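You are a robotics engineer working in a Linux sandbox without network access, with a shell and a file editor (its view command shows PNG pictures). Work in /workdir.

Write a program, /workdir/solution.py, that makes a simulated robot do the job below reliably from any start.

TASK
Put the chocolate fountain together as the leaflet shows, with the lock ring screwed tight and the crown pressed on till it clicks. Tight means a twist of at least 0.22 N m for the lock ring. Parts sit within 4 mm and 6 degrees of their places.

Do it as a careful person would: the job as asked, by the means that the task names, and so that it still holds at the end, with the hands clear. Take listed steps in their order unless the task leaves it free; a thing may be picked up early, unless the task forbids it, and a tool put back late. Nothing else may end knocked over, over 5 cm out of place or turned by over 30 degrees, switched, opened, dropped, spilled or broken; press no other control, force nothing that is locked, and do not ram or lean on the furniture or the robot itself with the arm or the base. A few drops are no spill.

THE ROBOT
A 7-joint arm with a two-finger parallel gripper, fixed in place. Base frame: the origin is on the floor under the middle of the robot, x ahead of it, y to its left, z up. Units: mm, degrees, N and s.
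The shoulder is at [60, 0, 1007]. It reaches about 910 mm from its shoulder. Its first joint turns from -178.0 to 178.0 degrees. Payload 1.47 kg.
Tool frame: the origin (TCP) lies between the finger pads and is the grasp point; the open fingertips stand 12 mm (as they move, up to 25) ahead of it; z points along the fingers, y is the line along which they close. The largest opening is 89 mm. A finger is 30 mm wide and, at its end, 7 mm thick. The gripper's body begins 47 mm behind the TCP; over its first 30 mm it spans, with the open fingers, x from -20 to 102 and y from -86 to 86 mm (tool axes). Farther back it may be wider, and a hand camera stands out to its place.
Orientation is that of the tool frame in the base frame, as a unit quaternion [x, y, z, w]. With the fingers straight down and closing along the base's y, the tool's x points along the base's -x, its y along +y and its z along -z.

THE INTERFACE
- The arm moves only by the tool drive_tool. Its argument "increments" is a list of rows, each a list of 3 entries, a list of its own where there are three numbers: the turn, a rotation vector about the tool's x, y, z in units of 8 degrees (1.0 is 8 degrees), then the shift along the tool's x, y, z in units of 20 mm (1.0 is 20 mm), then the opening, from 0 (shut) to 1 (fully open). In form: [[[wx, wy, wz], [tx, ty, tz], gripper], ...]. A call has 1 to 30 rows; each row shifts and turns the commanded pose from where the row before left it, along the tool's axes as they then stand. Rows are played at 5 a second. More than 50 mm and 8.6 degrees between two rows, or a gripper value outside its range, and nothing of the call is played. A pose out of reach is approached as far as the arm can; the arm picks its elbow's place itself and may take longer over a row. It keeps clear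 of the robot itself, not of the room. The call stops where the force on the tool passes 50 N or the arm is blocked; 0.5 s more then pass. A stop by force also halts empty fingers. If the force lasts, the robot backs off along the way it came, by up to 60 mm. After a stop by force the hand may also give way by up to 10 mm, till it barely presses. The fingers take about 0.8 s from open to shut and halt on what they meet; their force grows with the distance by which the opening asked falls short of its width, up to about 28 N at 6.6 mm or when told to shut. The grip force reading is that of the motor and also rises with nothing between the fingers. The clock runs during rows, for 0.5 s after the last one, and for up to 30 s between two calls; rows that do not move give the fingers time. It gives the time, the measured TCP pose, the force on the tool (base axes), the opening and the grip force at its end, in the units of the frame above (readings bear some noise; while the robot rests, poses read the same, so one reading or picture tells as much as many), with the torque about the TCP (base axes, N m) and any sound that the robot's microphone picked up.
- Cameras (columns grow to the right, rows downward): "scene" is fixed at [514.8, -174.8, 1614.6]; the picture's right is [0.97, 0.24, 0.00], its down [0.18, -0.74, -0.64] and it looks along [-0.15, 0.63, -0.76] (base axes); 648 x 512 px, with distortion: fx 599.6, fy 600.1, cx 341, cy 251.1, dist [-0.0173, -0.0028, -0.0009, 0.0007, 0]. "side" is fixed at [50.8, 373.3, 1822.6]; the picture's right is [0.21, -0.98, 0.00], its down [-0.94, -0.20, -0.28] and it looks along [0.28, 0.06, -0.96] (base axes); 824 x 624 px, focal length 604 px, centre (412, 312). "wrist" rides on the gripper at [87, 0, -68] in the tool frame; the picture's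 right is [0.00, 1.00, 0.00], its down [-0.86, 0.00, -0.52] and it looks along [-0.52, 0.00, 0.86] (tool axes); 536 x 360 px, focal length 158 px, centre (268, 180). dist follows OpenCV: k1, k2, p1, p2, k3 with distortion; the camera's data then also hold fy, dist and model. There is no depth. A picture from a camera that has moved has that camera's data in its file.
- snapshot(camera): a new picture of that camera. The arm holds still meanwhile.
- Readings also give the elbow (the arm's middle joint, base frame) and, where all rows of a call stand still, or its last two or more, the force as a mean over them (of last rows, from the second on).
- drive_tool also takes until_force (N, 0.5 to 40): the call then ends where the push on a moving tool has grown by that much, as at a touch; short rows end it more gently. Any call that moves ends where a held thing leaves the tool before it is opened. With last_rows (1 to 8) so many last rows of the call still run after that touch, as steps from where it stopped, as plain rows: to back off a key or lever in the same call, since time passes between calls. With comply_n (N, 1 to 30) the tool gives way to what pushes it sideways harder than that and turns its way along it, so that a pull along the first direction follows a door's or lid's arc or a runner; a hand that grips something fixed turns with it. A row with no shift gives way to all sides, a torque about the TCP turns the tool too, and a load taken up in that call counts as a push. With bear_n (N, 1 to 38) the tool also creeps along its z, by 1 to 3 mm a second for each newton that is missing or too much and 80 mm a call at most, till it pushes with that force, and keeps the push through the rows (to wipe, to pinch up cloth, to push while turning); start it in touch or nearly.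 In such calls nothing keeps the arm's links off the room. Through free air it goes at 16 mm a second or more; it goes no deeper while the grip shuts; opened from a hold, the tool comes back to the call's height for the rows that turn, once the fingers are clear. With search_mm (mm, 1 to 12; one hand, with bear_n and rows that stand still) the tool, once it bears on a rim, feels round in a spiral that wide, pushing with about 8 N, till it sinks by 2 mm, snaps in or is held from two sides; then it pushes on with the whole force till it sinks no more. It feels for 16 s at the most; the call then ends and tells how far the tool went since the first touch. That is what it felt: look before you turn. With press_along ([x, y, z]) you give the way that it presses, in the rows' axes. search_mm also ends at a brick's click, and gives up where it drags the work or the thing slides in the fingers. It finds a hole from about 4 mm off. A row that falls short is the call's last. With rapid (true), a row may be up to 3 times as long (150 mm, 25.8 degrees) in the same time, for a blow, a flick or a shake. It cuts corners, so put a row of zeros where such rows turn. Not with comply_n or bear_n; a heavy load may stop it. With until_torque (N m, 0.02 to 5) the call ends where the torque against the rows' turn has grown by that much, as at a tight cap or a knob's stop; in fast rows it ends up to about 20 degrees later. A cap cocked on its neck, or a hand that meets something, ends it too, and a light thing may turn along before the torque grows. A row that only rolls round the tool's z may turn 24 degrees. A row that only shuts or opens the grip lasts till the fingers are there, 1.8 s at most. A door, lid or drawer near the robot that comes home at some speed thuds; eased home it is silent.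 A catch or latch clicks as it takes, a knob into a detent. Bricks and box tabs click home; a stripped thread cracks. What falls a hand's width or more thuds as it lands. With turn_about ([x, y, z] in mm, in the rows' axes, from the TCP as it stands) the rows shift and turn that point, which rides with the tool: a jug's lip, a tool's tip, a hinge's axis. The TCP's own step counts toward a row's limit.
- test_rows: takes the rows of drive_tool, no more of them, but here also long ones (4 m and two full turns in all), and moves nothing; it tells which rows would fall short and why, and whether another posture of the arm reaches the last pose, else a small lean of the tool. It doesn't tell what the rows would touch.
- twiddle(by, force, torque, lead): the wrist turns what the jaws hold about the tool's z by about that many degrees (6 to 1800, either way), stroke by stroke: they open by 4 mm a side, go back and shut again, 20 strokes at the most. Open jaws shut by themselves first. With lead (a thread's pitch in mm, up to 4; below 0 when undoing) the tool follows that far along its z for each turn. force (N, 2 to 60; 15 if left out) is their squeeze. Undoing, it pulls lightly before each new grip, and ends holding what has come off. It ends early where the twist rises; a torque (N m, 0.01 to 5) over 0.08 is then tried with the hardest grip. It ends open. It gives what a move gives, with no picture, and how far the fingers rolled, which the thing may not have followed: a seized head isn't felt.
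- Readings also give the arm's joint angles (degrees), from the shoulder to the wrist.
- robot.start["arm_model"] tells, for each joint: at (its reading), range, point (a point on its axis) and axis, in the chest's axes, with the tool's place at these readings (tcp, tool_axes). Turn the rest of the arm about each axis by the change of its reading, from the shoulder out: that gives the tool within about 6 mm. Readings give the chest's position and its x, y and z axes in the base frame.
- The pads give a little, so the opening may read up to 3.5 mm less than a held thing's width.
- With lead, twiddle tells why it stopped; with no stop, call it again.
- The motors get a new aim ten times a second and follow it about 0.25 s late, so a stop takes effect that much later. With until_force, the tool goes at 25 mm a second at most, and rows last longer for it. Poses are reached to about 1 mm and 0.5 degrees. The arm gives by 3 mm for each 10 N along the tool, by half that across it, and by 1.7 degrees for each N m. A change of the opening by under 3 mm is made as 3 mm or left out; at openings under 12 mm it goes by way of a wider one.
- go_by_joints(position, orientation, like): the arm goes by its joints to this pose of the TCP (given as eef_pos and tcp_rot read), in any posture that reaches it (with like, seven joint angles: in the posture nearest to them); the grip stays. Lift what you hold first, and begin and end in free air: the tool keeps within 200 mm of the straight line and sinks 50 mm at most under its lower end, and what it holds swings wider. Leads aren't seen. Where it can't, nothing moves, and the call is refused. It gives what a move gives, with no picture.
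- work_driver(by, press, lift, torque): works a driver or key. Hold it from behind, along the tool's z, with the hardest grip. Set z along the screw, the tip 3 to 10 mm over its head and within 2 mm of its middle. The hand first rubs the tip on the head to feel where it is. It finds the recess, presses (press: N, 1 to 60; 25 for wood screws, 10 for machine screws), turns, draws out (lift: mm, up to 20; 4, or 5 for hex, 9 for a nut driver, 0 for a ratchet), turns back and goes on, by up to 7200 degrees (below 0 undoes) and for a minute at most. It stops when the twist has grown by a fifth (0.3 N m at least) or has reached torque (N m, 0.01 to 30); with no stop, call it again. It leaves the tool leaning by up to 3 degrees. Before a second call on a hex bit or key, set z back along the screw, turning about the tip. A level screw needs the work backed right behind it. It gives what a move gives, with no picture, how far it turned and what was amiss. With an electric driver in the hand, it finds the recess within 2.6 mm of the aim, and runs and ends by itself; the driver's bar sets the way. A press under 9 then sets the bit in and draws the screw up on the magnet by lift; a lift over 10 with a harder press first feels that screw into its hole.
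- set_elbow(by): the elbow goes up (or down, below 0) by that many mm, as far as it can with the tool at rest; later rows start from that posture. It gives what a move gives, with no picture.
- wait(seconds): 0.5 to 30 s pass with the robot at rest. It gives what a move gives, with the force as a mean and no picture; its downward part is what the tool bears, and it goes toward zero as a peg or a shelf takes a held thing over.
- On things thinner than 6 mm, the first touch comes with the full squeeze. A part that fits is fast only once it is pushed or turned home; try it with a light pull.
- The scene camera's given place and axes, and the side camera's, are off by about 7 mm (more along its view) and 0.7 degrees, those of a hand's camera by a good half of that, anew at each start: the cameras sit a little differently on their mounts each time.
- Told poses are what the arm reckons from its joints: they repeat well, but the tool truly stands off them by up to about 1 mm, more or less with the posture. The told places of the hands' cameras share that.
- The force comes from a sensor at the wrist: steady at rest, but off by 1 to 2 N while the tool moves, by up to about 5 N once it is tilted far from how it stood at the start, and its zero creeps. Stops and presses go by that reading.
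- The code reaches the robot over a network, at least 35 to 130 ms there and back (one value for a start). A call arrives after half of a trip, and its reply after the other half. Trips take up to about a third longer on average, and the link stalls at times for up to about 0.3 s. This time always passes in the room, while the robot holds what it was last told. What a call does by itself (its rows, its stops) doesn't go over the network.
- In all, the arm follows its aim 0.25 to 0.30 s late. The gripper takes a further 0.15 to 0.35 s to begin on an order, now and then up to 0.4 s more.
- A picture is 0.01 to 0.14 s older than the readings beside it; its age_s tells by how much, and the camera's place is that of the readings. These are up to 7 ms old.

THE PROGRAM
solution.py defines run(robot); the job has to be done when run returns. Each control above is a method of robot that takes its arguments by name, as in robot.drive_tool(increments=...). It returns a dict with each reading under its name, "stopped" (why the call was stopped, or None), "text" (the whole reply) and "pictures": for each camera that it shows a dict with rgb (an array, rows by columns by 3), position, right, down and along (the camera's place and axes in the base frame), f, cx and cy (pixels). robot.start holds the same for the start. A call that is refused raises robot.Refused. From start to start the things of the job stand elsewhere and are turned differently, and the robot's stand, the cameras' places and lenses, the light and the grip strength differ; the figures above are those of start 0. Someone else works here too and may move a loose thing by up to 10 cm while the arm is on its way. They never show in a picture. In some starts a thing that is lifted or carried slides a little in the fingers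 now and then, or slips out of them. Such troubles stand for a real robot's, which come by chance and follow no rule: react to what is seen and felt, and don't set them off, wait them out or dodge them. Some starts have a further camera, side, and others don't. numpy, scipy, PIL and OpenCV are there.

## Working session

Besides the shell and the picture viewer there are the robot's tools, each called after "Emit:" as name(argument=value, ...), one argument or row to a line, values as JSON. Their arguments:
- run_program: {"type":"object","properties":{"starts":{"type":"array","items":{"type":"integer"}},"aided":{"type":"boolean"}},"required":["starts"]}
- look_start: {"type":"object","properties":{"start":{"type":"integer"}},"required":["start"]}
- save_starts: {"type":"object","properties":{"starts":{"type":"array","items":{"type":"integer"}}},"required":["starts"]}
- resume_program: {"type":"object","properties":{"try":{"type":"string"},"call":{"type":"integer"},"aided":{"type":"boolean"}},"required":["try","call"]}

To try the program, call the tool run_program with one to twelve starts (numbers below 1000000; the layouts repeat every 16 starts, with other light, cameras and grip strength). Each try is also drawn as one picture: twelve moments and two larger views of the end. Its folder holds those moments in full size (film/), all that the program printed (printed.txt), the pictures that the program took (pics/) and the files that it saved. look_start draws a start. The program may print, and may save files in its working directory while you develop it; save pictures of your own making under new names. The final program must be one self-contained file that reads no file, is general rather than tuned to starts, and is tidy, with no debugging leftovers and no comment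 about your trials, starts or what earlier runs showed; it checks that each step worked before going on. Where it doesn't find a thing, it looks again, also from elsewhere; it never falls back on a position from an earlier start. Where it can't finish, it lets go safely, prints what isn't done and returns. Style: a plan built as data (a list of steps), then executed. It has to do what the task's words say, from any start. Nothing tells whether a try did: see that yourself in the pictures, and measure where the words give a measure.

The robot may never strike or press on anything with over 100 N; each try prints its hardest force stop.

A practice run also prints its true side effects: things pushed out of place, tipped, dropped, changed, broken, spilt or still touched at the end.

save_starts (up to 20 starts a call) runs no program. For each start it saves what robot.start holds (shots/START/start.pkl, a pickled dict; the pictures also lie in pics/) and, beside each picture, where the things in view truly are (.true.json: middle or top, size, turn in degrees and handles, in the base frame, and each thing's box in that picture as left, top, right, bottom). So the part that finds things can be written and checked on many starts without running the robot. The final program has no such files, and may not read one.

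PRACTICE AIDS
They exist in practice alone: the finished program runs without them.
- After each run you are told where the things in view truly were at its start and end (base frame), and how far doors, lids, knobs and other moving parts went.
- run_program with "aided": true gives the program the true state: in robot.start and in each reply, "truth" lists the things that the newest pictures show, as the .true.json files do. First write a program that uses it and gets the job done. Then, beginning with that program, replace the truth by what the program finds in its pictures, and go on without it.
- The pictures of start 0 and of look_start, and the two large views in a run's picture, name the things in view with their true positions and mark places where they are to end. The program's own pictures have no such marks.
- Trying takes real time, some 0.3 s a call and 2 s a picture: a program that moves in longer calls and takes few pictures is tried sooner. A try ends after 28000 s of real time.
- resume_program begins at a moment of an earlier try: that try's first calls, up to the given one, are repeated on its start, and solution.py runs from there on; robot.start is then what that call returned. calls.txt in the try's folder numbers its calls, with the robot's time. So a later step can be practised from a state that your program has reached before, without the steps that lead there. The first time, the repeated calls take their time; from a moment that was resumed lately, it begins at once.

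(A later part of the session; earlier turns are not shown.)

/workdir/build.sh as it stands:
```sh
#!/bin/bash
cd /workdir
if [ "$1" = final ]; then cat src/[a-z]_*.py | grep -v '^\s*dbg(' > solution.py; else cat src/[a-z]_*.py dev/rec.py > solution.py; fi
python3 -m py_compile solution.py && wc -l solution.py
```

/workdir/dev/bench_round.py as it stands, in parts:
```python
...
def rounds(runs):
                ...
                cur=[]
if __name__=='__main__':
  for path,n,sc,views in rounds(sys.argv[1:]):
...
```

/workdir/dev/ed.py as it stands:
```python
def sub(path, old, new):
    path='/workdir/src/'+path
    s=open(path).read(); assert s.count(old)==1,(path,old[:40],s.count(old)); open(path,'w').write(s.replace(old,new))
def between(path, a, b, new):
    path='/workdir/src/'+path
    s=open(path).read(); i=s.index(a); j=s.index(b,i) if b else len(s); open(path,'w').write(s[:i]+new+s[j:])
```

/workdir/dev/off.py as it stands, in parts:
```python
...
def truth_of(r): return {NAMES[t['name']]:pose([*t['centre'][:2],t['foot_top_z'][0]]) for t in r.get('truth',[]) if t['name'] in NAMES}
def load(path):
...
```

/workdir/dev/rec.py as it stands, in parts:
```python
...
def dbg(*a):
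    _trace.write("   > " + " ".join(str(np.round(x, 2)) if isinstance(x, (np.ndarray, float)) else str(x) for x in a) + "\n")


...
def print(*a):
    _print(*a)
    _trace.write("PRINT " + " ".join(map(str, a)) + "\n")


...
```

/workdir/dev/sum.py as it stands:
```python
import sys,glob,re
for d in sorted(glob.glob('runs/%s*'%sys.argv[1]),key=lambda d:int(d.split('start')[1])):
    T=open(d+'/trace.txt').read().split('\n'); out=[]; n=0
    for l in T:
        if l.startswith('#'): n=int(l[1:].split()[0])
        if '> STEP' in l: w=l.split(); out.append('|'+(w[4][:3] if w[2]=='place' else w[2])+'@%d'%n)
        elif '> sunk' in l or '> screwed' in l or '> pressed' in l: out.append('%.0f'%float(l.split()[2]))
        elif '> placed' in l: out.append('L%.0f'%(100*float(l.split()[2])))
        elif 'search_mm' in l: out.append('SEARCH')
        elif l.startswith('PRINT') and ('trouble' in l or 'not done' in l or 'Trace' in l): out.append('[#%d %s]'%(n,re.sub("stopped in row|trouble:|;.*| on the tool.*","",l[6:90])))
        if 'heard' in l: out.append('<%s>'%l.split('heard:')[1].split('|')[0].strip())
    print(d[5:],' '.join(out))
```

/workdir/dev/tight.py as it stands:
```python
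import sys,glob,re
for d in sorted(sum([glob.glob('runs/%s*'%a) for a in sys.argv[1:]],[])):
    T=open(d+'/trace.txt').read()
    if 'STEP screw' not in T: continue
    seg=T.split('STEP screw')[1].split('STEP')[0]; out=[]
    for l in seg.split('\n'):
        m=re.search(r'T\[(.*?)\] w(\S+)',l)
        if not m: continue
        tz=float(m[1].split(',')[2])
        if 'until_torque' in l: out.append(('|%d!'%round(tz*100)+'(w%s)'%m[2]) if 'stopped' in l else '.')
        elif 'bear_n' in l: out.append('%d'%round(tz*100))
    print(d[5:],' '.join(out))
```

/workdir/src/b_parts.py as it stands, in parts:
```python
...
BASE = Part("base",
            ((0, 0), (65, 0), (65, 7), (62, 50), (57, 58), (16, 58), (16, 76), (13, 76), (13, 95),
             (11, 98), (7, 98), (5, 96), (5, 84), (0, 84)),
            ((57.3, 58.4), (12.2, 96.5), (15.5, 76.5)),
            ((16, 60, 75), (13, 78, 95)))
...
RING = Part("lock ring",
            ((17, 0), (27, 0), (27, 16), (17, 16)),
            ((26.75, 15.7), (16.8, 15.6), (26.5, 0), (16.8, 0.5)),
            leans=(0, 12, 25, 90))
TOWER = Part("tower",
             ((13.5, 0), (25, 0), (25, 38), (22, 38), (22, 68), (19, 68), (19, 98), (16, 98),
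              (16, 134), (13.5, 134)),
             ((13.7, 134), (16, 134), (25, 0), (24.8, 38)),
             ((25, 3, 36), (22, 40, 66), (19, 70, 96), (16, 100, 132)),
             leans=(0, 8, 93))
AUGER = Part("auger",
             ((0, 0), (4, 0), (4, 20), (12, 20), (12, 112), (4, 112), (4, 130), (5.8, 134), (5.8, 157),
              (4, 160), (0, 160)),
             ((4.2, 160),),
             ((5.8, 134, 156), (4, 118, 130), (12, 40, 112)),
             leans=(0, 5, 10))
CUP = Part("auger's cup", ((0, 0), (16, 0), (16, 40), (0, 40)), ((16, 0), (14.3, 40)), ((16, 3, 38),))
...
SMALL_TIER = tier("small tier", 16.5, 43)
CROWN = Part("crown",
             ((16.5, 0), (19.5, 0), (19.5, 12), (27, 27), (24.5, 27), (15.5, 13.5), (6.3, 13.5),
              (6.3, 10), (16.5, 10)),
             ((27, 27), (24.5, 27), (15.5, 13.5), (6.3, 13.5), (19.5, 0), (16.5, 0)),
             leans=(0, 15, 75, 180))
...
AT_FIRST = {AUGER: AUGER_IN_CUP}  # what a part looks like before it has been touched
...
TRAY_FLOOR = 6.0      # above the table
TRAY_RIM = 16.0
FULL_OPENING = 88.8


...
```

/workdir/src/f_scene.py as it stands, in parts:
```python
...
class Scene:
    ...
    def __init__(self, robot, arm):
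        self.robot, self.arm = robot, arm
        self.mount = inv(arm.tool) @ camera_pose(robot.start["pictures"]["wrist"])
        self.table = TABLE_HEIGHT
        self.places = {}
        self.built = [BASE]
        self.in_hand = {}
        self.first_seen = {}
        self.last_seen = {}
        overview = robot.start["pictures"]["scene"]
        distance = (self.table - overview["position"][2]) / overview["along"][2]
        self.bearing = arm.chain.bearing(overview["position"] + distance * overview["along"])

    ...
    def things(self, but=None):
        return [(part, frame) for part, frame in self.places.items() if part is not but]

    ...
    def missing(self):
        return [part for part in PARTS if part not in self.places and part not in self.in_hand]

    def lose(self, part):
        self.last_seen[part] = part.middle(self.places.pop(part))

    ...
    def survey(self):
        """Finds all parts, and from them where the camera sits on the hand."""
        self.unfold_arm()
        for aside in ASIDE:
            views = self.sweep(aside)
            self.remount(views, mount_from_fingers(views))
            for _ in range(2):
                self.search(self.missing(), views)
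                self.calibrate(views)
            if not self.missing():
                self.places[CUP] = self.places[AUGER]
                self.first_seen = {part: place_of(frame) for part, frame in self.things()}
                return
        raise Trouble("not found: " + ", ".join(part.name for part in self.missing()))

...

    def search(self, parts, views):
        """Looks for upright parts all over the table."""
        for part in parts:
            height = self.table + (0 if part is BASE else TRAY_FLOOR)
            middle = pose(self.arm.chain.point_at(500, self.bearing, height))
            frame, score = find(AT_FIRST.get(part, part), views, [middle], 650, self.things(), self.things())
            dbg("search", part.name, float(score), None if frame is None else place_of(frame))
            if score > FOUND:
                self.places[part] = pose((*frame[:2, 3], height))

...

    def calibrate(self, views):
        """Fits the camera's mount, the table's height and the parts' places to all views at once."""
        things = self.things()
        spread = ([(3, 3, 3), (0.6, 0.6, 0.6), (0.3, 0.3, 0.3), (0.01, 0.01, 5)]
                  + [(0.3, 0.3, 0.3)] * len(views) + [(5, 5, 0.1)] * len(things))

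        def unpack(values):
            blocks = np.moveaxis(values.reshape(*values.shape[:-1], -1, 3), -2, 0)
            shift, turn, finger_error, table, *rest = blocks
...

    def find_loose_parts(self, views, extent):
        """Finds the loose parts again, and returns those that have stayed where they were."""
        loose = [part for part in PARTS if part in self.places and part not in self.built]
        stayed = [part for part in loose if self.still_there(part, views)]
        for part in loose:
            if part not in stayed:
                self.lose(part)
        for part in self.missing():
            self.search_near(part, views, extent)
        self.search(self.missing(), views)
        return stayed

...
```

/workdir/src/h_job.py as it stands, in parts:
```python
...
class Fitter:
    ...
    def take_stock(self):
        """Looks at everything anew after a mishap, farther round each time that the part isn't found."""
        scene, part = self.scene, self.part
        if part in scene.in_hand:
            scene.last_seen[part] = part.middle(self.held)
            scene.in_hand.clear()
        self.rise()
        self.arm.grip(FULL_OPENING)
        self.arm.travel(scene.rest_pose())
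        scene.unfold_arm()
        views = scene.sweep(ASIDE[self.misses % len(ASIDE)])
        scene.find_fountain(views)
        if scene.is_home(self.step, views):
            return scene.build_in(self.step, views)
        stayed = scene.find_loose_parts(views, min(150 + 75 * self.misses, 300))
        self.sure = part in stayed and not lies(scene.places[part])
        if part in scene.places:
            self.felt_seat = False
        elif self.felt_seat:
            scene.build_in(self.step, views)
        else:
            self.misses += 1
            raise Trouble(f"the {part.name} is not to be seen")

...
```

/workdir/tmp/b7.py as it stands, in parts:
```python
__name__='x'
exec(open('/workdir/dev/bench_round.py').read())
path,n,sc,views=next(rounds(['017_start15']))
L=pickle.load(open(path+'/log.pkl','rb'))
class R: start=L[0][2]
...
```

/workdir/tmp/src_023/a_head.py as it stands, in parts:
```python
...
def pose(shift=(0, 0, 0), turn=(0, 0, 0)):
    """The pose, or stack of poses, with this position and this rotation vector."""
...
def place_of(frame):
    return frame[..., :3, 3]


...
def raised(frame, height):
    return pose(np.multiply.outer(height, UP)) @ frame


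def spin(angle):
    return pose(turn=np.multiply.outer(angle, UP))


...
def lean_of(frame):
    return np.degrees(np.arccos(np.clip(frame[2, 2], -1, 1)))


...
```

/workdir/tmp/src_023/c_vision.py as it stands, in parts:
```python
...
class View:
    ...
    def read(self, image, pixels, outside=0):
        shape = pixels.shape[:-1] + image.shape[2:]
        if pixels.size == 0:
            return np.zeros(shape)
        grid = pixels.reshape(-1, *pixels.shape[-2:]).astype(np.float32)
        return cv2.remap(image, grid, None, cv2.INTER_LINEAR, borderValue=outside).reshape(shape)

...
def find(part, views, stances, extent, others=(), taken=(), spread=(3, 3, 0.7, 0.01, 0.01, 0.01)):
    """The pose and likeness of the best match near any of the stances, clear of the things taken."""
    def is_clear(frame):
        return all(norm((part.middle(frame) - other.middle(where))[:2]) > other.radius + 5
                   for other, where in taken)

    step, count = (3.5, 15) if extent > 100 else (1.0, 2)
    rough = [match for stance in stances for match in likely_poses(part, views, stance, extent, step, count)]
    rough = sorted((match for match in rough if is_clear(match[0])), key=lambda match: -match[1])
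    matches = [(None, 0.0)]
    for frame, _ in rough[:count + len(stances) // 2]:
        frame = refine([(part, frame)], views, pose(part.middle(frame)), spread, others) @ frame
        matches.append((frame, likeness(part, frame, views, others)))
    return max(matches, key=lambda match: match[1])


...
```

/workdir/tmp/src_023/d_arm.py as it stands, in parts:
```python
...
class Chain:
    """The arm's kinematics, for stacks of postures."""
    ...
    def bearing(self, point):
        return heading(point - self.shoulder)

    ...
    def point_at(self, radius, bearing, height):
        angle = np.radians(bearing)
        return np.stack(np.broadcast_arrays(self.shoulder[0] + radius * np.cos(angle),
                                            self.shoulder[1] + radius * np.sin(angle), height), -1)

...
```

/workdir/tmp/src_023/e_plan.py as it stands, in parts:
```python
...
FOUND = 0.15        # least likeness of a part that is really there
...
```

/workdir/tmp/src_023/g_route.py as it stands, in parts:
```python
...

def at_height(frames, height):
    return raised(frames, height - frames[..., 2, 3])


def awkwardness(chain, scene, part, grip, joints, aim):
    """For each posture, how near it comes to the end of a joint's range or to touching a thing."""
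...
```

```bash
cd /workdir && cat > tmp/e.py <<'EOF'
exec(open('dev/ed.py').read())
sub('c_vision.py', '''near any of the stances, clear of the things taken."""
    def is_clear(frame):
        return all(norm((part.middle(frame) - other.middle(where))[:2]) > other.radius + 5
                   for other, where in taken)
''', '''near any of the stances, outside the circles taken."""
    def is_clear(frame):
        return all(norm((part.middle(frame) - middle)[:2]) > radius for middle, radius in taken)
''')
sub('b_parts.py', '''TRAY_RIM = 16.0
''', '''TRAY_RIM = 16.0
STAND_RADIUS = 250.0  # the table begins farther from the shoulder than this
''')
sub('f_scene.py', '''                self.search(self.missing(), views)
                self.calibrate(views)
''', '''                for part in self.missing():
                    self.enter(part, [self.search(part, views)], FOUND)
                self.calibrate(views)
''')
between('f_scene.py', '''    def search(self, parts, views):''', '''    def calibrate(''', '''    def taken(self, but=None):
        """The circles, (middle, radius) each, in which no further part can stand."""
        circles = [(part.middle(frame), part.radius + 5) for part, frame in self.things(but)]
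        return circles + [(self.arm.chain.shoulder, STAND_RADIUS)]

    def search(self, part, views):
        """The best match, (pose, likeness), for a part that stands upright anywhere on the table."""
        height = self.table + (0 if part is BASE else TRAY_FLOOR)
        middle = pose(self.arm.chain.point_at(500, self.bearing, height))
        frame, score = find(AT_FIRST.get(part, part), views, [middle], 650, self.things(), self.taken())
        dbg("search", part.name, float(score), place_of(frame))
        return at_height(frame, height), score

    def search_near(self, part, views, extent):
        """The best match round the place where a part was last seen; it may lean or lie there."""
        stances = list(part.stances(np.array([*self.last_seen[part][:2], self.table + TRAY_FLOOR / 2])))
        frame, score = find(part, views, stances, extent, self.things(), self.taken(but=CUP),
                            spread=(3, 3, 3, 4, 4, 4))
        floors = [pose((*part.middle(frame)[:2], self.table + floor)) for floor in (0, TRAY_FLOOR)]
        upright, upright_score = find(part, views, floors, 4, self.things())
        dbg("near", part.name, float(score), part.middle(frame).round(1), lean_of(frame).round(1), "upright", float(upright_score))
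        return upright if upright_score > 0.8 * score else frame, score

    def enter(self, part, matches, least):
        """Takes the best of the matches for the part's place, if its likeness is high enough."""
        frame, score = max(matches, key=lambda match: match[1])
        if score > least:
            self.places[part] = frame

''')
sub('c_vision.py', "matches = [(None, 0.0)]", "matches = [(stances[0], 0.0)]")
sub('f_scene.py', '''    def find_loose_parts(self, views, extent):''', '''    def find_loose_parts(self, views, extent, least):''')
sub('f_scene.py', '''            self.search_near(part, views, extent)
        self.search(self.missing(), views)
''', '''            self.enter(part, [self.search_near(part, views, extent), self.search(part, views)], least)
''')
sub('h_job.py', '''        stayed = scene.find_loose_parts(views, min(150 + 75 * self.misses, 300))
''', '''        stayed = scene.find_loose_parts(views, extent=min(150 + 75 * self.misses, 300),
                                        least=2 * FOUND if self.felt_seat else FOUND)
''')
sub('g_route.py', '''def at_height(frames, height):
    return raised(frames, height - frames[..., 2, 3])


''', '')
sub('a_head.py', '''def spin(angle):''', '''def at_height(frame, height):
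    return raised(frame, height - frame[..., 2, 3])


def spin(angle):''')
EOF
python3 tmp/e.py; sed -i 's/None if frame is None else //' src/f_scene.py; grep -n "None" src/*.py
cat > dev/bench_stock.py <<'EOF'
exec(open('/workdir/dev/bench_round.py').read().split("if __name__")[0].replace("k<=2","k<=3"))
for path,n,sc,views in rounds(sys.argv[1:]):
    st=pickle.load(open(path+'/log.pkl','rb'))[0][2]
    sc.arm=type('A',(),dict(chain=Chain(st)))
    ov=st['pictures']['scene']; sc.bearing=sc.arm.chain.bearing(ov['position']+(755-ov['position'][2])/ov['along'][2]*ov['along'])
    cup=truth_of(st).get(AUGER)
    if cup is not None: sc.places[CUP]=cup
    out=[]
    for part in (RING,TOWER,AUGER,CROWN,SMALL_TIER):
        if part in sc.built: continue
        true=sc.places[part]; sc.lose(part)
        a=sc.search_near(part,views,150); b=sc.search(part,views)
        e=lambda m: norm((part.middle(m[0])-part.middle(true))[:2])
        best=max([a,b],key=lambda m:m[1])
        out.append(f"{part.name[:3]} {a[1]:.2f}/{e(a):.0f} {b[1]:.2f}/{e(b):.0f}"+(" BAD" if e(best)>6 or best[1]<FOUND else ""))
        sc.places[part]=true
    print(path[5:],n,' | '.join(out),flush=True)
EOF
(timeout 560 python3 dev/bench_stock.py 024 > tmp/o1.txt 2>&1 &  timeout 560 python3 dev/bench_stock.py 023 022 > tmp/o2.txt 2>&1; wait); cat tmp/o1.txt tmp/o2.txt
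```

```text
src/a_head.py:46:    return np.asarray(points) @ np.swapaxes(frame[..., :3, :3], -1, -2) + frame[..., None, :3, 3]
src/b_parts.py:43:        a = (ray[:, :2] ** 2).sum(1)[:, None] - widening ** 2
src/b_parts.py:44:        b = (ray[:, :2] * points[:, :2]).sum(1)[:, None] - wall * widening
src/b_parts.py:45:        c = (points[:, :2] ** 2).sum(1)[:, None] - wall ** 2
src/b_parts.py:61:                z = np.arange(low, high, 2.5 * norm(eye - high * UP) / norm(eye[:2]))[:, None]
src/b_parts.py:72:        offset = np.stack([norm(points[..., :2], axis=-1), points[..., 2]], -1)[..., None, :] - corner
src/b_parts.py:74:        return norm(offset - share[..., None] * side, axis=-1).min(-1)
src/c_vision.py:42:        return cv2.remap(image, grid, None, cv2.INTER_LINEAR, borderValue=outside).reshape(shape)
src/c_vision.py:62:        contrast = self.contrast(pixels[:, None] + offsets[:, None] * normals[:, None], normals[:, None])
src/c_vision.py:192:    share = np.linspace(0, 1, 10)[:, None]
src/d_arm.py:20:        links = pose(turn=(joints - self.zero)[..., None] * self.axes)
src/d_arm.py:21:        links[..., :3, 3] = self.points - (links[..., :3, :3] @ self.points[..., None])[..., 0]
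src/d_arm.py:24:        points = (links[..., :3, :3] @ self.points[..., None])[..., 0] + place_of(links)
src/d_arm.py:25:        axes = (links[..., :3, :3] @ self.axes[..., None])[..., 0]
src/d_arm.py:32:            levers = np.cross(axes, place_of(tool)[:, None] - points) / 300
src/d_arm.py:37:            joints = joints + (jacobian @ np.linalg.solve(normal, error[..., None]))[..., 0]
src/d_arm.py:117:        return None
src/d_arm.py:124:        shares = np.minimum(np.arange(1, count + 3)[:, None] / count, 1)
src/f_scene.py:24:    def things(self, but=None):
src/f_scene.py:36:    def top(self, but=None):
src/f_scene.py:86:    def taken(self, but=None):
src/h_job.py:9:        self.route = None
024_start14 130 tow 0.35/2 0.08/498 | aug 0.33/0 0.17/158 | cro 0.40/0 0.40/0 | sma 0.53/0 0.53/0
024_start14 169 tow 0.30/2 0.31/2 | aug 0.34/1 0.15/157 | cro 0.40/0 0.40/0 | sma 0.53/0 0.53/0
024_start5 55 loc 0.52/1 0.52/1 | tow 0.33/1 0.35/0 | aug 0.31/0 0.13/854 | cro 0.41/1 0.40/0 | sma 0.52/0 0.52/0
024_start5 157 tow 0.30/1 0.09/593 | aug 0.32/0 0.13/852 | cro 0.43/1 0.43/0 | sma 0.52/0 0.52/0
024_start5 195 tow 0.35/1 0.36/1 | aug 0.30/1 0.17/852 | cro 0.41/0 0.40/0 | sma 0.52/0 0.52/0
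024_start7 117 tow 0.20/0 0.18/0 | aug 0.28/1 0.10/175 | cro 0.29/1 0.29/1 | sma 0.42/0 0.42/0
024_start7 156 tow 0.21/1 0.07/507 | aug 0.28/0 0.05/175 | cro 0.31/2 0.30/0 | sma 0.42/0 0.42/0
024_start7 192 tow 0.20/2 0.09/511 | aug 0.27/1 0.08/176 | cro 0.30/1 0.29/0 | sma 0.41/0 0.41/0
022_start10 130 tow 0.28/1 0.26/1 | aug 0.30/1 0.09/185 | cro 0.36/1 0.36/0 | sma 0.50/0 0.50/0
022_start12 128 tow 0.38/1 0.38/1 | aug 0.24/1 0.09/786 | cro 0.44/1 0.43/1 | sma 0.49/0 0.49/0
022_start12 196 cro 0.43/1 0.42/1 | sma 0.49/0 0.49/0
022_start12 255 cro 0.42/1 0.41/0 | sma 0.49/1 0.49/1
022_start3 127 tow 0.37/0 0.37/0 | aug 0.32/1 0.12/162 | cro 0.41/0 0.40/0 | sma 0.51/0 0.51/0
023_start12 53 loc 0.55/1 0.55/1 | tow 0.28/1 0.27/1 | aug 0.24/0 0.11/773 | cro 0.40/1 0.39/1 | sma 0.50/0 0.49/0
023_start12 147 tow 0.28/1 0.28/2 | aug 0.21/1 0.11/776 | cro 0.41/1 0.40/1 | sma 0.50/0 0.50/0
023_start12 183 tow 0.18/2 0.07/428 | aug 0.22/1 0.12/784 | cro 0.45/1 0.44/1 | sma 0.51/0 0.51/0
023_start3 126 tow 0.25/2 0.09/472 | aug 0.31/0 0.10/163 | cro 0.42/0 0.41/0 | sma 0.52/0 0.52/0
```

```bash
cd /workdir && ./build.sh && for r in runs/016* runs/017*; do echo -n "${r#runs/} "; grep -m9 "> search" $r/trace.txt | sed -E 's/.*search ([a-z]{3})[a-z ]* ([0-9.]+) .*/\1 \2/' | tr '\n' ' '; echo; done; df -h /workdir | tail -1
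```

```text
1346 solution.py
016_start0 bas 0.33365855 bas 0.37131688 lar 0.4023754 med 0.42137608 sma 0.41323918 loc 0.48938447 cro 0.33154377 tow 0.27252838 aug 0.376897 
016_start1 bas 0.45164767 bas 0.4070185 lar 0.42839858 med 0.4322324 sma 0.44815034 loc 0.39511275 cro 0.2857758 tow 0.27284673 aug 0.32727474 
016_start2 bas 0.4768902 bas 0.47075078 lar 0.41672376 med 0.43532825 sma 0.42795536 loc 0.49733633 cro 0.30116782 tow 0.27076262 aug 0.3361898 
016_start3 bas 0.423659 bas 0.43889728 lar 0.38725576 med 0.41187516 sma 0.34959206 loc 0.4716308 cro 0.36772758 tow 0.22801295 aug 0.35553798 
016_start4 bas 0.39196515 bas 0.41735235 lar 0.4578809 med 0.4550796 sma 0.5074474 loc 0.4786225 cro 0.35720146 tow 0.2875711 aug 0.48335618 
016_start5 bas 0.42382297 bas 0.36909655 lar 0.36447713 med 0.3945137 sma 0.43585724 loc 0.44948122 cro 0.2920444 tow 0.25189754 aug 0.23034535 
016_start6 bas 0.4671093 bas 0.4793731 lar 0.4546104 med 0.46232498 sma 0.50051636 loc 0.4653755 cro 0.34468862 tow 0.278941 aug 0.5050784 
016_start7 bas 0.41529477 bas 0.39834636 lar 0.3187634 med 0.3789248 sma 0.35461843 loc 0.4014607 cro 0.22316101 tow 0.19632307 aug 0.27107763 
017_start10 bas 0.38524598 bas 0.38748214 lar 0.4519959 med 0.45275193 sma 0.50458103 loc 0.45418552 cro 0.30461407 tow 0.25391352 aug 0.3958669 
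017_start11 bas 0.5022924 bas 0.49318457 lar 0.40512413 med 0.47365797 sma 0.47734195 loc 0.504248 cro 0.3008145 tow 0.26366973 aug 0.39749658 
017_start12 bas 0.41905153 bas 0.45544872 lar 0.394083 med 0.44910583 sma 0.46451345 loc 0.5634359 cro 0.34540546 tow 0.26364794 aug 0.3511751 
017_start13 bas 0.42804205 bas 0.33344436 lar 0.40014243 med 0.41447273 sma 0.45826602 loc 0.4086817 cro 0.29310855 tow 0.29813665 aug 0.4125743 
017_start14 bas 0.40615207 bas 0.41690978 lar 0.396128 med 0.4412831 sma 0.38260162 loc 0.3675197 cro 0.30787924 tow 0.2749682 aug 0.32654646 
017_start15 bas 0.32764208 bas 0.37203157 lar 0.391791 med 0.4493788 sma 0.47079304 loc 0.44963187 cro 0.2607925 tow 0.25813875 aug 0.28623605 
017_start4 bas 0.38928494 bas 0.43223557 lar 0.4340784 med 0.4531721 sma 0.4802712 loc 0.47915745 cro 0.36036706 tow 0.29200128 aug 0.43203712 
017_start6 bas 0.46905434 bas 0.4855557 lar 0.44442207 med 0.44242328 sma 0.4798624 loc 0.46072146 cro 0.33160308 tow 0.27502152 aug 0.4952679 
017_start8 bas 0.41844 bas 0.47713557 lar 0.4263156 med 0.43076485 sma 0.5188286 loc 0.48302603 cro 0.4361871 tow 0.30335385 aug 0.43572587 
/dev/vda        252G  6.1G   76G   8% /
```

Emit:
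run_program(
  starts=[1000,1001,1002,1003,1004,1005,1006,1007],
)

```text
start 1000: the program ran to its end; ended at 517 s after 267 calls; force stops 0; side effects: none; picture: runs/025_start1000/film.png
truly, at the start (base frame, mm): chocolate fountain base middle [398.0, 344.0, 804.0], turned -112.0 degrees; fountain basin middle [221.0, 611.0, 782.0], turned -142.0 degrees; fountain tower middle [98.0, 533.0, 828.0], turned -44.0 degrees; auger middle [635.0, 275.0, 841.0], turned -45.0 degrees; large fountain tier middle [700.0, 178.0, 777.0], turned -45.0 degrees; medium fountain tier middle [597.0, 61.0, 777.0], turned -45.0 degrees; small fountain tier middle [539.0, 173.0, 777.0], turned -45.0 degrees; lock ring middle [216.0, 419.0, 769.0], turned -44.0 degrees; fountain crown middle [157.0, 476.0, 774.0], turned -44.0 degrees; fountain tier tray middle [617.0, 152.0, 778.0], turned -45.0 degrees
truly, at the end (base frame, mm): chocolate fountain base middle [397.0, 343.0, 804.0], turned -114.0 degrees; fountain basin middle [396.0, 344.0, 834.0], turned -122.0 degrees; fountain tower middle [397.0, 344.0, 900.0], turned -109.0 degrees; auger middle [397.0, 343.0, 917.0], turned -51.0 degrees; large fountain tier middle [398.0, 344.0, 869.0], turned 14.0 degrees; medium fountain tier middle [398.0, 344.0, 901.0], turned -10.0 degrees; small fountain tier middle [398.0, 344.0, 933.0], turned -20.0 degrees; lock ring middle [397.0, 343.0, 825.0], turned -51.0 degrees; fountain crown middle [397.0, 344.0, 970.0], turned -77.0 degrees; fountain tier tray middle [617.0, 152.0, 778.0], turned -45.0 degrees
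lock ring tightened with 0.51 N m
the crown clicked
the fountain is put together

start 1001: the program ran to its end; ended at 509 s after 270 calls; force stops 0; side effects: none; picture: runs/025_start1001/film.png
truly, at the start (base frame, mm): chocolate fountain base middle [378.0, 465.0, 804.0], turned 0.0 degrees; fountain basin middle [215.0, 632.0, 782.0], turned -157.0 degrees; fountain tower middle [17.0, 602.0, 828.0], turned -44.0 degrees; auger middle [539.0, 367.0, 841.0], turned -47.0 degrees; large fountain tier middle [601.0, 268.0, 777.0], turned -47.0 degrees; medium fountain tier middle [494.0, 154.0, 777.0], turned -47.0 degrees; small fountain tier middle [440.0, 267.0, 777.0], turned -47.0 degrees; lock ring middle [136.0, 489.0, 769.0], turned -44.0 degrees; fountain crown middle [76.0, 546.0, 774.0], turned -44.0 degrees; fountain tier tray middle [517.0, 244.0, 778.0], turned -47.0 degrees; fountain basin tray middle [152.0, 625.0, 763.0], turned -44.0 degrees
truly, at the end (base frame, mm): chocolate fountain base middle [378.0, 465.0, 804.0], turned -2.0 degrees; fountain basin middle [378.0, 466.0, 834.0], turned 155.0 degrees; fountain tower middle [378.0, 466.0, 900.0], turned -82.0 degrees; auger middle [378.0, 466.0, 917.0], turned -28.0 degrees; large fountain tier middle [379.0, 466.0, 869.0], turned -18.0 degrees; medium fountain tier middle [379.0, 466.0, 901.0], turned -26.0 degrees; small fountain tier middle [378.0, 466.0, 933.0], turned -41.0 degrees; lock ring middle [378.0, 465.0, 825.0], turned -78.0 degrees; fountain crown middle [378.0, 466.0, 970.0], turned -76.0 degrees; fountain tier tray middle [517.0, 244.0, 778.0], turned -47.0 degrees
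lock ring tightened with 0.44 N m
the crown clicked
the fountain is put together

start 1002: the program ran to its end; ended at 609 s after 299 calls; force stops 0; side effects: none; picture: runs/025_start1002/film.png
truly, at the start (base frame, mm): chocolate fountain base middle [323.0, 526.0, 804.0], turned -179.0 degrees; fountain basin middle [137.0, 768.0, 782.0], turned -145.0 degrees; fountain tower middle [9.0, 677.0, 828.0], turned -45.0 degrees; auger middle [593.0, 423.0, 841.0], turned -53.0 degrees; large fountain tier middle [644.0, 318.0, 777.0], turned -53.0 degrees; medium fountain tier middle [526.0, 216.0, 777.0], turned -53.0 degrees; small fountain tier middle [484.0, 335.0, 777.0], turned -53.0 degrees; lock ring middle [125.0, 561.0, 769.0], turned -45.0 degrees; fountain crown middle [67.0, 619.0, 774.0], turned -45.0 degrees; fountain tier tray middle [558.0, 303.0, 778.0], turned -53.0 degrees
truly, at the end (base frame, mm): chocolate fountain base middle [322.0, 526.0, 804.0], turned -180.0 degrees; fountain basin middle [322.0, 526.0, 834.0], turned 173.0 degrees; fountain tower middle [322.0, 526.0, 900.0], turned -80.0 degrees; auger middle [323.0, 526.0, 917.0], turned -26.0 degrees; large fountain tier middle [322.0, 527.0, 869.0], turned -3.0 degrees; medium fountain tier middle [323.0, 527.0, 901.0], turned -30.0 degrees; small fountain tier middle [322.0, 526.0, 933.0], turned -43.0 degrees; lock ring middle [322.0, 526.0, 825.0], turned -70.0 degrees; fountain crown middle [322.0, 526.0, 970.0], turned -62.0 degrees; fountain tier tray middle [558.0, 303.0, 778.0], turned -53.0 degrees
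lock ring tightened with 0.45 N m
trouble: the crown is not where it was
the crown clicked
the fountain is put together

start 1003: the program ran to its end; ended at 521 s after 268 calls; force stops 0; side effects: none; picture: runs/025_start1003/film.png
truly, at the start (base frame, mm): chocolate fountain base middle [332.0, 354.0, 804.0], turned -174.0 degrees; fountain basin middle [200.0, 543.0, 782.0], turned 136.0 degrees; fountain tower middle [14.0, 547.0, 828.0], turned -48.0 degrees; auger middle [546.0, 266.0, 841.0], turned -34.0 degrees; large fountain tier middle [629.0, 183.0, 777.0], turned -34.0 degrees; medium fountain tier middle [549.0, 48.0, 777.0], turned -34.0 degrees; small fountain tier middle [472.0, 147.0, 777.0], turned -34.0 degrees; lock ring middle [123.0, 425.0, 769.0], turned -48.0 degrees; fountain crown middle [68.0, 486.0, 774.0], turned -48.0 degrees; fountain tier tray middle [552.0, 141.0, 778.0], turned -34.0 degrees
truly, at the end (base frame, mm): chocolate fountain base middle [332.0, 354.0, 804.0], turned -176.0 degrees; fountain basin middle [332.0, 353.0, 834.0], turned 135.0 degrees; fountain tower middle [332.0, 354.0, 900.0], turned -115.0 degrees; auger middle [332.0, 354.0, 917.0], turned -11.0 degrees; large fountain tier middle [333.0, 354.0, 869.0], turned 15.0 degrees; medium fountain tier middle [332.0, 354.0, 901.0], turned 13.0 degrees; small fountain tier middle [332.0, 354.0, 933.0], turned -2.0 degrees; lock ring middle [332.0, 353.0, 825.0], turned -59.0 degrees; fountain crown middle [332.0, 354.0, 970.0], turned -84.0 degrees; fountain tier tray middle [552.0, 141.0, 778.0], turned -34.0 degrees
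lock ring tightened with 0.53 N m
the crown clicked
the fountain is put together

start 1004: the program ran to its end; ended at 608 s after 301 calls; force stops 0; side effects: none; picture: runs/025_start1004/film.png
truly, at the start (base frame, mm): chocolate fountain base middle [493.0, -66.0, 804.0], turned 50.0 degrees; fountain basin middle [493.0, 276.0, 782.0], turned -86.0 degrees; fountain tower middle [324.0, 347.0, 828.0], turned -86.0 degrees; auger middle [554.0, -269.0, 841.0], turned -90.0 degrees; large fountain tier middle [532.0, -384.0, 777.0], turned -90.0 degrees; medium fountain tier middle [376.0, -394.0, 777.0], turned -90.0 degrees; small fountain tier middle [414.0, -274.0, 777.0], turned -90.0 degrees; lock ring middle [334.0, 183.0, 769.0], turned -86.0 degrees; fountain crown middle [329.0, 265.0, 774.0], turned -86.0 degrees; chocolate fountain leaflet middle [761.0, -53.0, 888.0], turned -90.0 degrees; fountain basin tray middle [438.0, 272.0, 763.0], turned -86.0 degrees; fountain tier tray middle [454.0, -344.0, 778.0], turned -90.0 degrees
truly, at the end (base frame, mm): chocolate fountain base middle [492.0, -66.0, 804.0], turned 49.0 degrees; fountain basin middle [493.0, -66.0, 834.0], turned -105.0 degrees; fountain tower middle [492.0, -66.0, 900.0], turned -152.0 degrees; auger middle [492.0, -66.0, 917.0], turned -66.0 degrees; large fountain tier middle [493.0, -65.0, 869.0], turned -60.0 degrees; medium fountain tier middle [492.0, -66.0, 901.0], turned -33.0 degrees; small fountain tier middle [492.0, -66.0, 933.0], turned -59.0 degrees; lock ring middle [492.0, -66.0, 825.0], turned -111.0 degrees; fountain crown middle [492.0, -66.0, 970.0], turned -139.0 degrees; fountain tier tray middle [454.0, -344.0, 778.0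], turned -90.0 degrees
lock ring tightened with 0.47 N m
trouble: stopped in row 5: the held thing left the tool; the commanded pose is now the measured one
the crown clicked
the fountain is put together

start 1005: the program ran to its end; ended at 533 s after 267 calls; force stops 0; side effects: none; picture: runs/025_start1005/film.png
truly, at the start (base frame, mm): chocolate fountain base middle [377.0, 487.0, 804.0], turned -83.0 degrees; fountain basin middle [163.0, 689.0, 782.0], turned -48.0 degrees; fountain tower middle [-15.0, 641.0, 828.0], turned -48.0 degrees; auger middle [567.0, 350.0, 841.0], turned -43.0 degrees; large fountain tier middle [636.0, 255.0, 777.0], turned -43.0 degrees; medium fountain tier middle [537.0, 134.0, 777.0], turned -43.0 degrees; small fountain tier middle [475.0, 244.0, 777.0], turned -43.0 degrees; lock ring middle [94.0, 518.0, 769.0], turned -48.0 degrees; fountain crown middle [40.0, 579.0, 774.0], turned -48.0 degrees; fountain tier tray middle [554.0, 226.0, 778.0], turned -43.0 degrees
truly, at the end (base frame, mm): chocolate fountain base middle [377.0, 487.0, 804.0], turned -84.0 degrees; fountain basin middle [377.0, 487.0, 834.0], turned -74.0 degrees; fountain tower middle [377.0, 487.0, 900.0], turned -87.0 degrees; auger middle [378.0, 488.0, 917.0], turned -18.0 degrees; large fountain tier middle [377.0, 487.0, 869.0], turned -11.0 degrees; medium fountain tier middle [378.0, 487.0, 901.0], turned -17.0 degrees; small fountain tier middle [378.0, 487.0, 933.0], turned -34.0 degrees; lock ring middle [377.0, 487.0, 825.0], turned -84.0 degrees; fountain crown middle [377.0, 487.0, 970.0], turned -82.0 degrees; fountain tier tray middle [554.0, 226.0, 778.0], turned -43.0 degrees
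lock ring tightened with 0.58 N m
the crown clicked
the fountain is put together

start 1006: the program ran to its end; ended at 515 s after 270 calls; force stops 0; side effects: none; picture: runs/025_start1006/film.png
truly, at the start (base frame, mm): chocolate fountain base middle [378.0, 461.0, 804.0], turned -80.0 degrees; fountain basin middle [169.0, 684.0, 782.0], turned -55.0 degrees; fountain tower middle [-13.0, 658.0, 828.0], turned -55.0 degrees; auger middle [556.0, 357.0, 841.0], turned -43.0 degrees; large fountain tier middle [625.0, 262.0, 777.0], turned -43.0 degrees; medium fountain tier middle [525.0, 142.0, 777.0], turned -43.0 degrees; small fountain tier middle [464.0, 252.0, 777.0], turned -43.0 degrees; lock ring middle [80.0, 522.0, 769.0], turned -55.0 degrees; fountain crown middle [33.0, 590.0, 774.0], turned -55.0 degrees; fountain tier tray middle [542.0, 233.0, 778.0], turned -43.0 degrees; chocolate fountain leaflet middle [573.0, 643.0, 888.0], turned -45.0 degrees
truly, at the end (base frame, mm): chocolate fountain base middle [377.0, 461.0, 804.0], turned -87.0 degrees; fountain basin middle [377.0, 462.0, 834.0], turned -113.0 degrees; fountain tower middle [377.0, 462.0, 900.0], turned -120.0 degrees; auger middle [377.0, 461.0, 917.0], turned -23.0 degrees; large fountain tier middle [377.0, 462.0, 869.0], turned 3.0 degrees; medium fountain tier middle [377.0, 462.0, 901.0], turned -5.0 degrees; small fountain tier middle [377.0, 462.0, 933.0], turned -35.0 degrees; lock ring middle [377.0, 461.0, 825.0], turned -102.0 degrees; fountain crown middle [377.0, 462.0, 970.0], turned -93.0 degrees; fountain tier tray middle [542.0, 233.0, 778.0], turned -43.0 degrees
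lock ring tightened with 0.57 N m
the crown clicked
the fountain is put together

start 1007: the program ran to its end; ended at 590 s after 305 calls; force stops 0; side effects: none; picture: runs/025_start1007/film.png
truly, at the start (base frame, mm): chocolate fountain base middle [374.0, 549.0, 804.0], turned -24.0 degrees; fountain basin middle [211.0, 707.0, 782.0], turned 139.0 degrees; fountain tower middle [18.0, 676.0, 828.0], turned -47.0 degrees; auger middle [592.0, 417.0, 841.0], turned -53.0 degrees; large fountain tier middle [644.0, 312.0, 777.0], turned -53.0 degrees; medium fountain tier middle [526.0, 210.0, 777.0], turned -53.0 degrees; small fountain tier middle [483.0, 328.0, 777.0], turned -53.0 degrees; lock ring middle [129.0, 555.0, 769.0], turned -47.0 degrees; fountain crown middle [74.0, 616.0, 774.0], turned -47.0 degrees
truly, at the end (base frame, mm): chocolate fountain base middle [374.0, 549.0, 804.0], turned -26.0 degrees; fountain basin middle [375.0, 548.0, 834.0], turned 142.0 degrees; fountain tower middle [375.0, 549.0, 900.0], turned -81.0 degrees; auger middle [375.0, 549.0, 917.0], turned -3.0 degrees; large fountain tier middle [374.0, 550.0, 869.0], turned -9.0 degrees; medium fountain tier middle [375.0, 549.0, 901.0], turned -32.0 degrees; small fountain tier middle [374.0, 549.0, 933.0], turned -18.0 degrees; lock ring middle [374.0, 549.0, 825.0], turned -76.0 degrees; fountain crown middle [375.0, 549.0, 970.0], turned -72.0 degrees; fountain tier tray middle [557.0, 297.0, 778.0], turned -53.0 degrees
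lock ring tightened with 0.40 N m
trouble: stopped in row 3: the held thing left the tool; the commanded pose is now the measured one
the crown clicked
the fountain is put together
```

```bash
cd /workdir; cp -r src tmp/src_025; python3 dev/sum.py 025; python3 dev/tight.py 025; cat > dev/marg.py <<'EOF'
import sys,glob,re,collections
for p in sorted(sum([glob.glob(f'runs/{r}*') for r in sys.argv[1:]],[])):
    t=open(p+'/trace.txt').read()
    s=re.findall(r'> search ([a-z ]+) ([-0-9.]+)',t)[:9]
    a=collections.defaultdict(list)
    for n,sc,d in re.findall(r'> again ([a-z ]+) ([-0-9.]+) ([-0-9.]+)',t): a[n].append((float(sc),float(d)))
    print(p[5:],'S',' '.join(f'{n[:2]}{float(v)*100:.0f}' for n,v in s),'| A',' '.join(f'{n[:2]}{min(x[0] for x in v)*100:.0f}/{max(x[1] for x in v):.1f}' for n,v in a.items()))
EOF
python3 dev/marg.py 025
```

```text
025_start1000 |bas@19 1 L60 |loc@43 1 L51 |screw@67 -0 |tow@106 -1 L44 |aug@130 1 L44 |lar@155 -0 L60 |med@182 -1 L33 |sma@209 -0 L25 |cro@233 -0 L38 |press@257 1 1 <snap> 1
025_start1001 |bas@19 1 L69 |loc@43 -0 L50 |screw@67 0 |tow@109 -1 L52 |aug@133 -0 L41 |lar@158 -1 L61 |med@185 -0 L39 |sma@212 0 L24 |cro@236 -0 L36 |press@260 2 2 <snap> 1
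025_start1002 |bas@19 1 L64 |loc@43 -0 L46 |screw@67 0 |tow@110 -3 L31 |aug@134 1 L43 |lar@159 -1 L59 |med@186 1 L33 |sma@213 1 L26 |cro@237 [#243  the crown is not where it was] L0 0 L28 |press@289 2 1 <snap> 0
025_start1003 |bas@19 1 L59 |loc@43 0 L53 |screw@67 -0 |tow@107 0 L39 |aug@131 -0 L37 |lar@156 -1 L59 |med@183 -0 L40 |sma@210 2 L39 |cro@234 0 L36 |press@258 2 2 <snap> 1
025_start1004 |bas@19 2 L52 |loc@43 -0 L46 |screw@67 0 |tow@108 0 L34 |aug@132 0 L24 |lar@157 -0 L59 |med@184 [#194   5: the held thing left the tool] L5 0 L32 |sma@243 1 L26 |cro@267 -1 L34 |press@291 2 2 <snap> 1
025_start1005 |bas@19 -1 L65 |loc@43 -0 L46 |screw@67 0 |tow@106 -0 L27 |aug@130 0 L34 |lar@155 -1 L51 |med@182 0 L28 |sma@209 2 L27 |cro@233 0 L23 |press@257 1 2 <snap> 0
025_start1006 |bas@19 1 L63 |loc@43 0 L58 |screw@67 0 |tow@109 -1 L38 |aug@133 0 L36 |lar@158 -0 L52 |med@185 -0 L31 |sma@212 2 L26 |cro@236 -1 L32 |press@260 1 1 <snap> 0
025_start1007 |bas@19 16 SEARCH 2 L61 |loc@46 0 L48 |screw@70 0 |tow@110 -3 L34 |aug@134 1 L47 |lar@159 -0 L57 |med@186 -0 L34 |sma@213 [#225   3: the held thing left the tool] L0 1 L29 |cro@271 0 L38 |press@295 1 0 <snap> -1
025_start1000 . . . . . . . |-17!(w51.9) 34 55 51
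025_start1001 . . . . . . . |-9!(w52.4) -10 20 49 32 63 45
025_start1002 . . . . . . . |-4!(w53.1) 6 16 23 19 23 41 46
025_start1003 . . . . . . . |-5!(w54.0) 15 30 40 52
025_start1004 . . . . . . . |-4!(w52.1) -4 -4 35 49 47
025_start1005 . . . . . . . |-8!(w54.1) 30 43 59
025_start1006 . . . . . . . |-10!(w52.4) 21 34 57 20 40 57
025_start1007 . . . . . . . |-1!(w53.7) -5 7 43 40
025_start1000 S ba51 ba45 la45 me52 sm49 lo48 cr40 to31 au44 | A ba42/1.1 lo37/1.3 to36/1.0 au33/0.7 la67/0.3 me65/0.7 sm65/0.6 cr52/1.0
025_start1001 S ba47 ba49 la51 me51 sm50 lo48 cr44 to35 au49 | A ba40/0.7 lo37/1.2 to40/1.4 au33/0.8 la67/1.0 me60/1.3 sm66/0.9 cr49/0.7
025_start1002 S ba41 ba38 la45 me47 sm48 lo46 cr26 to27 au43 | A ba38/1.1 lo34/0.7 to25/1.6 au25/4.4 la59/0.4 me62/0.5 sm63/0.4 cr0/0.6
025_start1003 S ba43 ba47 la39 me48 sm45 lo39 cr32 to25 au30 | A ba40/0.5 lo36/0.8 to36/0.8 au37/1.7 la62/1.0 me66/1.3 sm67/1.6 cr44/0.8
025_start1004 S ba47 ba45 la36 me45 sm45 lo50 cr32 to20 au36 | A ba44/1.0 lo61/0.7 to29/0.9 au12/6.9 la59/0.4 me53/0.8 sm42/0.6 cr36/0.4
025_start1005 S ba31 ba31 la28 me34 sm33 lo35 cr15 to12 au18 | A ba41/0.8 lo38/0.6 to21/2.4 au31/1.2 la58/1.0 me61/0.5 sm63/1.0 cr36/0.8
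025_start1006 S ba46 ba52 la44 me49 sm48 lo51 cr36 to35 au45 | A ba47/1.4 lo36/0.7 to35/1.4 au37/0.5 la59/0.6 me57/0.4 sm57/0.8 cr43/0.9
025_start1007 S ba41 ba46 la47 me49 sm48 lo52 cr40 to37 au49 | A ba41/1.6 lo45/1.6 to29/1.4 au33/0.7 la65/0.7 me63/1.5 sm63/1.4 cr44/0.9
```

View /workdir/runs/025_start1007/film.png

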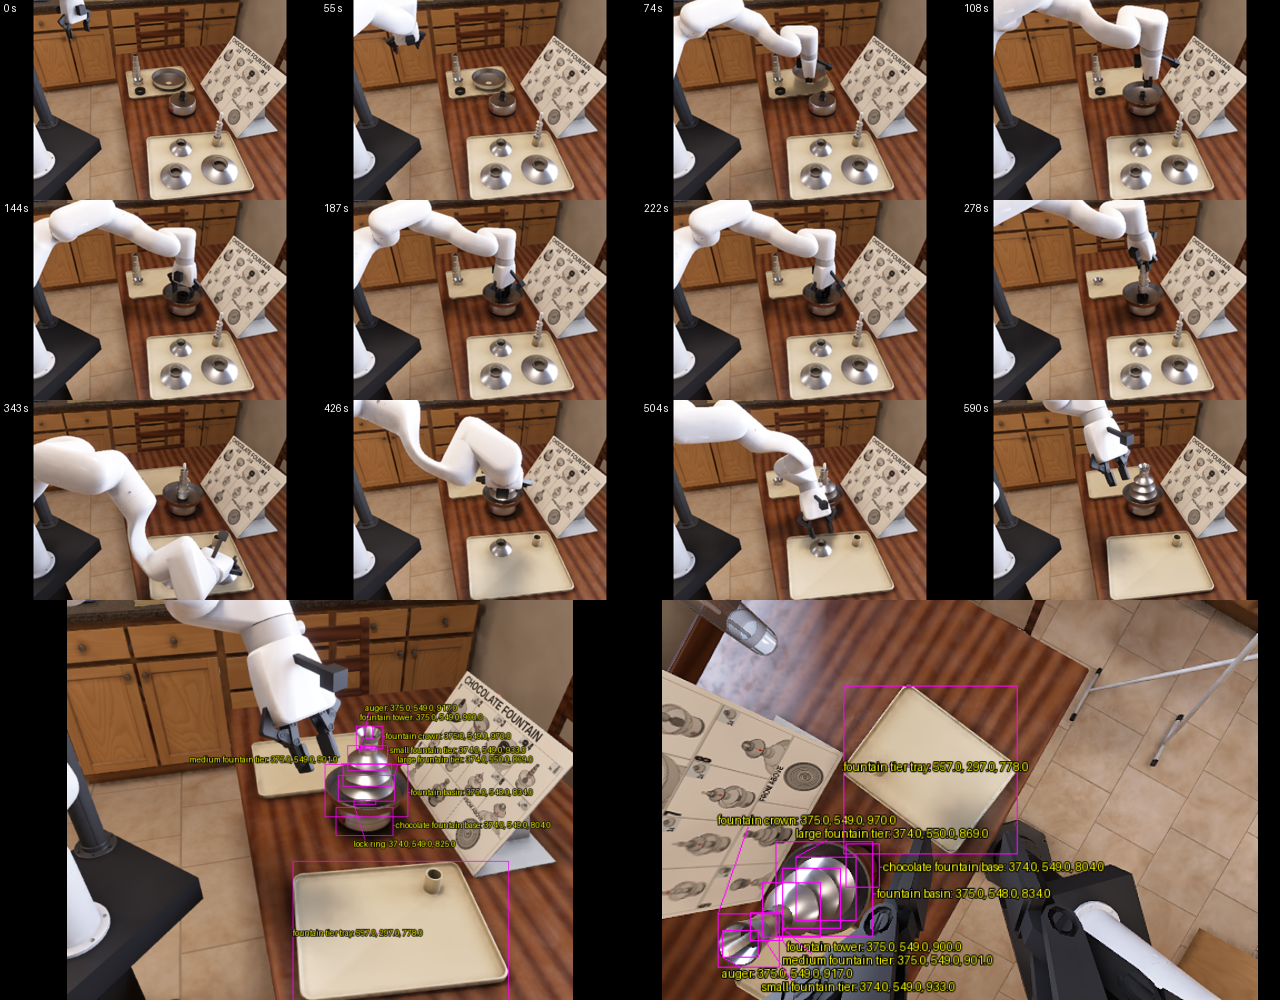

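```bash
cd /workdir && grep -E "search|calibrated|again" runs/025_start1005/trace.txt | head -24 | cut -c1-150; echo; grep -E "search|calibrated|again (tow|aug)" runs/025_start1004/trace.txt | head -18 | cut -c1-150; ls shots | wc -l; python3 - <<'EOF'
import pickle,cv2,numpy as np
ims=[]
for s in (1004,1005):
    L=pickle.load(open(f'/workdir/runs/025_start{s}/log.pkl','rb'))
    sn=[r['pictures']['wrist']['rgb'] for n,k,r in L if n=='snapshot']
    ims.append(np.hstack([sn[2],sn[6]]))
cv2.imwrite('/workdir/tmp/a.png',np.vstack(ims)[:,:,::-1])
EOF
```

```text
   > search base 0.31 [376.61 486.78 754.83]
   > search basin 0.31 [162.56 689.9  760.32]
   > search large tier 0.28 [635.29 254.56 759.26]
   > search medium tier 0.34 [534.11 134.01 758.09]
   > search small tier 0.33 [473.1  244.19 759.14]
   > search lock ring 0.35 [ 94.1  520.84 762.06]
   > search crown 0.15 [ 40.31 582.69 762.44]
   > search tower 0.12 [-14.75 644.02 761.31]
   > search auger 0.18 [565.5  347.33 759.43]
   > calibrated [ 93.06  -2.75 -73.32] table 754.76
   > search crown 0.24 [ 40.11 579.7  760.66]
   > search tower 0.25 [-14.06 640.67 761.86]
   > calibrated [ 93.05  -3.11 -73.41] table 754.69
   > again basin 0.49 0.81 [163.07 689.49 760.61]
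   > again basin 0.48 0.11 [163.11 689.42 760.6 ]
   > again basin 0.41 0.39 [163.39 689.55 760.6 ]
   > again lock ring 0.5 0.63 [ 95.2  518.38 760.69]
   > again lock ring 0.38 0.47 [ 94.82 518.31 760.68]
   > again lock ring 0.39 0.56 [ 95.32 518.31 760.69]
   > again tower 0.21 1.73 [-14.26 641.11 760.76]
   > again tower 0.21 2.43 [-13.97 641.54 760.75]
   > again tower 0.31 0.95 [-13.94 641.25 760.76]
   > again auger 0.36 1.2 [568.31 349.6  760.86]
   > again auger 0.39 0.89 [568.1  349.68 760.86]

   > search base 0.47 [492.86 -63.53 754.2 ]
   > search basin 0.45 [493.04 277.31 762.49]
   > search large tier 0.36 [ 533.45 -382.3   758.05]
   > search medium tier 0.45 [ 377.26 -392.62  757.24]
   > search small tier 0.45 [ 415.27 -272.19  758.44]
   > search lock ring 0.5 [333.77 185.22 761.84]
   > search crown 0.32 [328.16 266.78 762.69]
   > search tower 0.2 [322.23 348.46 761.28]
   > search auger 0.36 [ 555.27 -267.37  759.88]
   > calibrated [ 82.64  -2.8  -67.36] table 754.6
   > calibrated [ 82.67  -2.78 -67.34] table 754.6
   > again tower 0.29 0.3 [323.5  347.51 760.62]
   > again tower 0.34 0.49 [323.44 347.47 760.62]
   > again tower 0.35 0.95 [323.28 347.22 760.63]
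   > again auger 0.12 6.92 [ 554.77 -269.33  760.78]
   > again auger 0.24 1.14 [ 554.51 -269.26  760.78]
   > again auger 0.38 1.16 [ 554.44 -269.09  760.78]
   > search medium tier 0.47 [ 375.77 -393.97  760.07]
16
```

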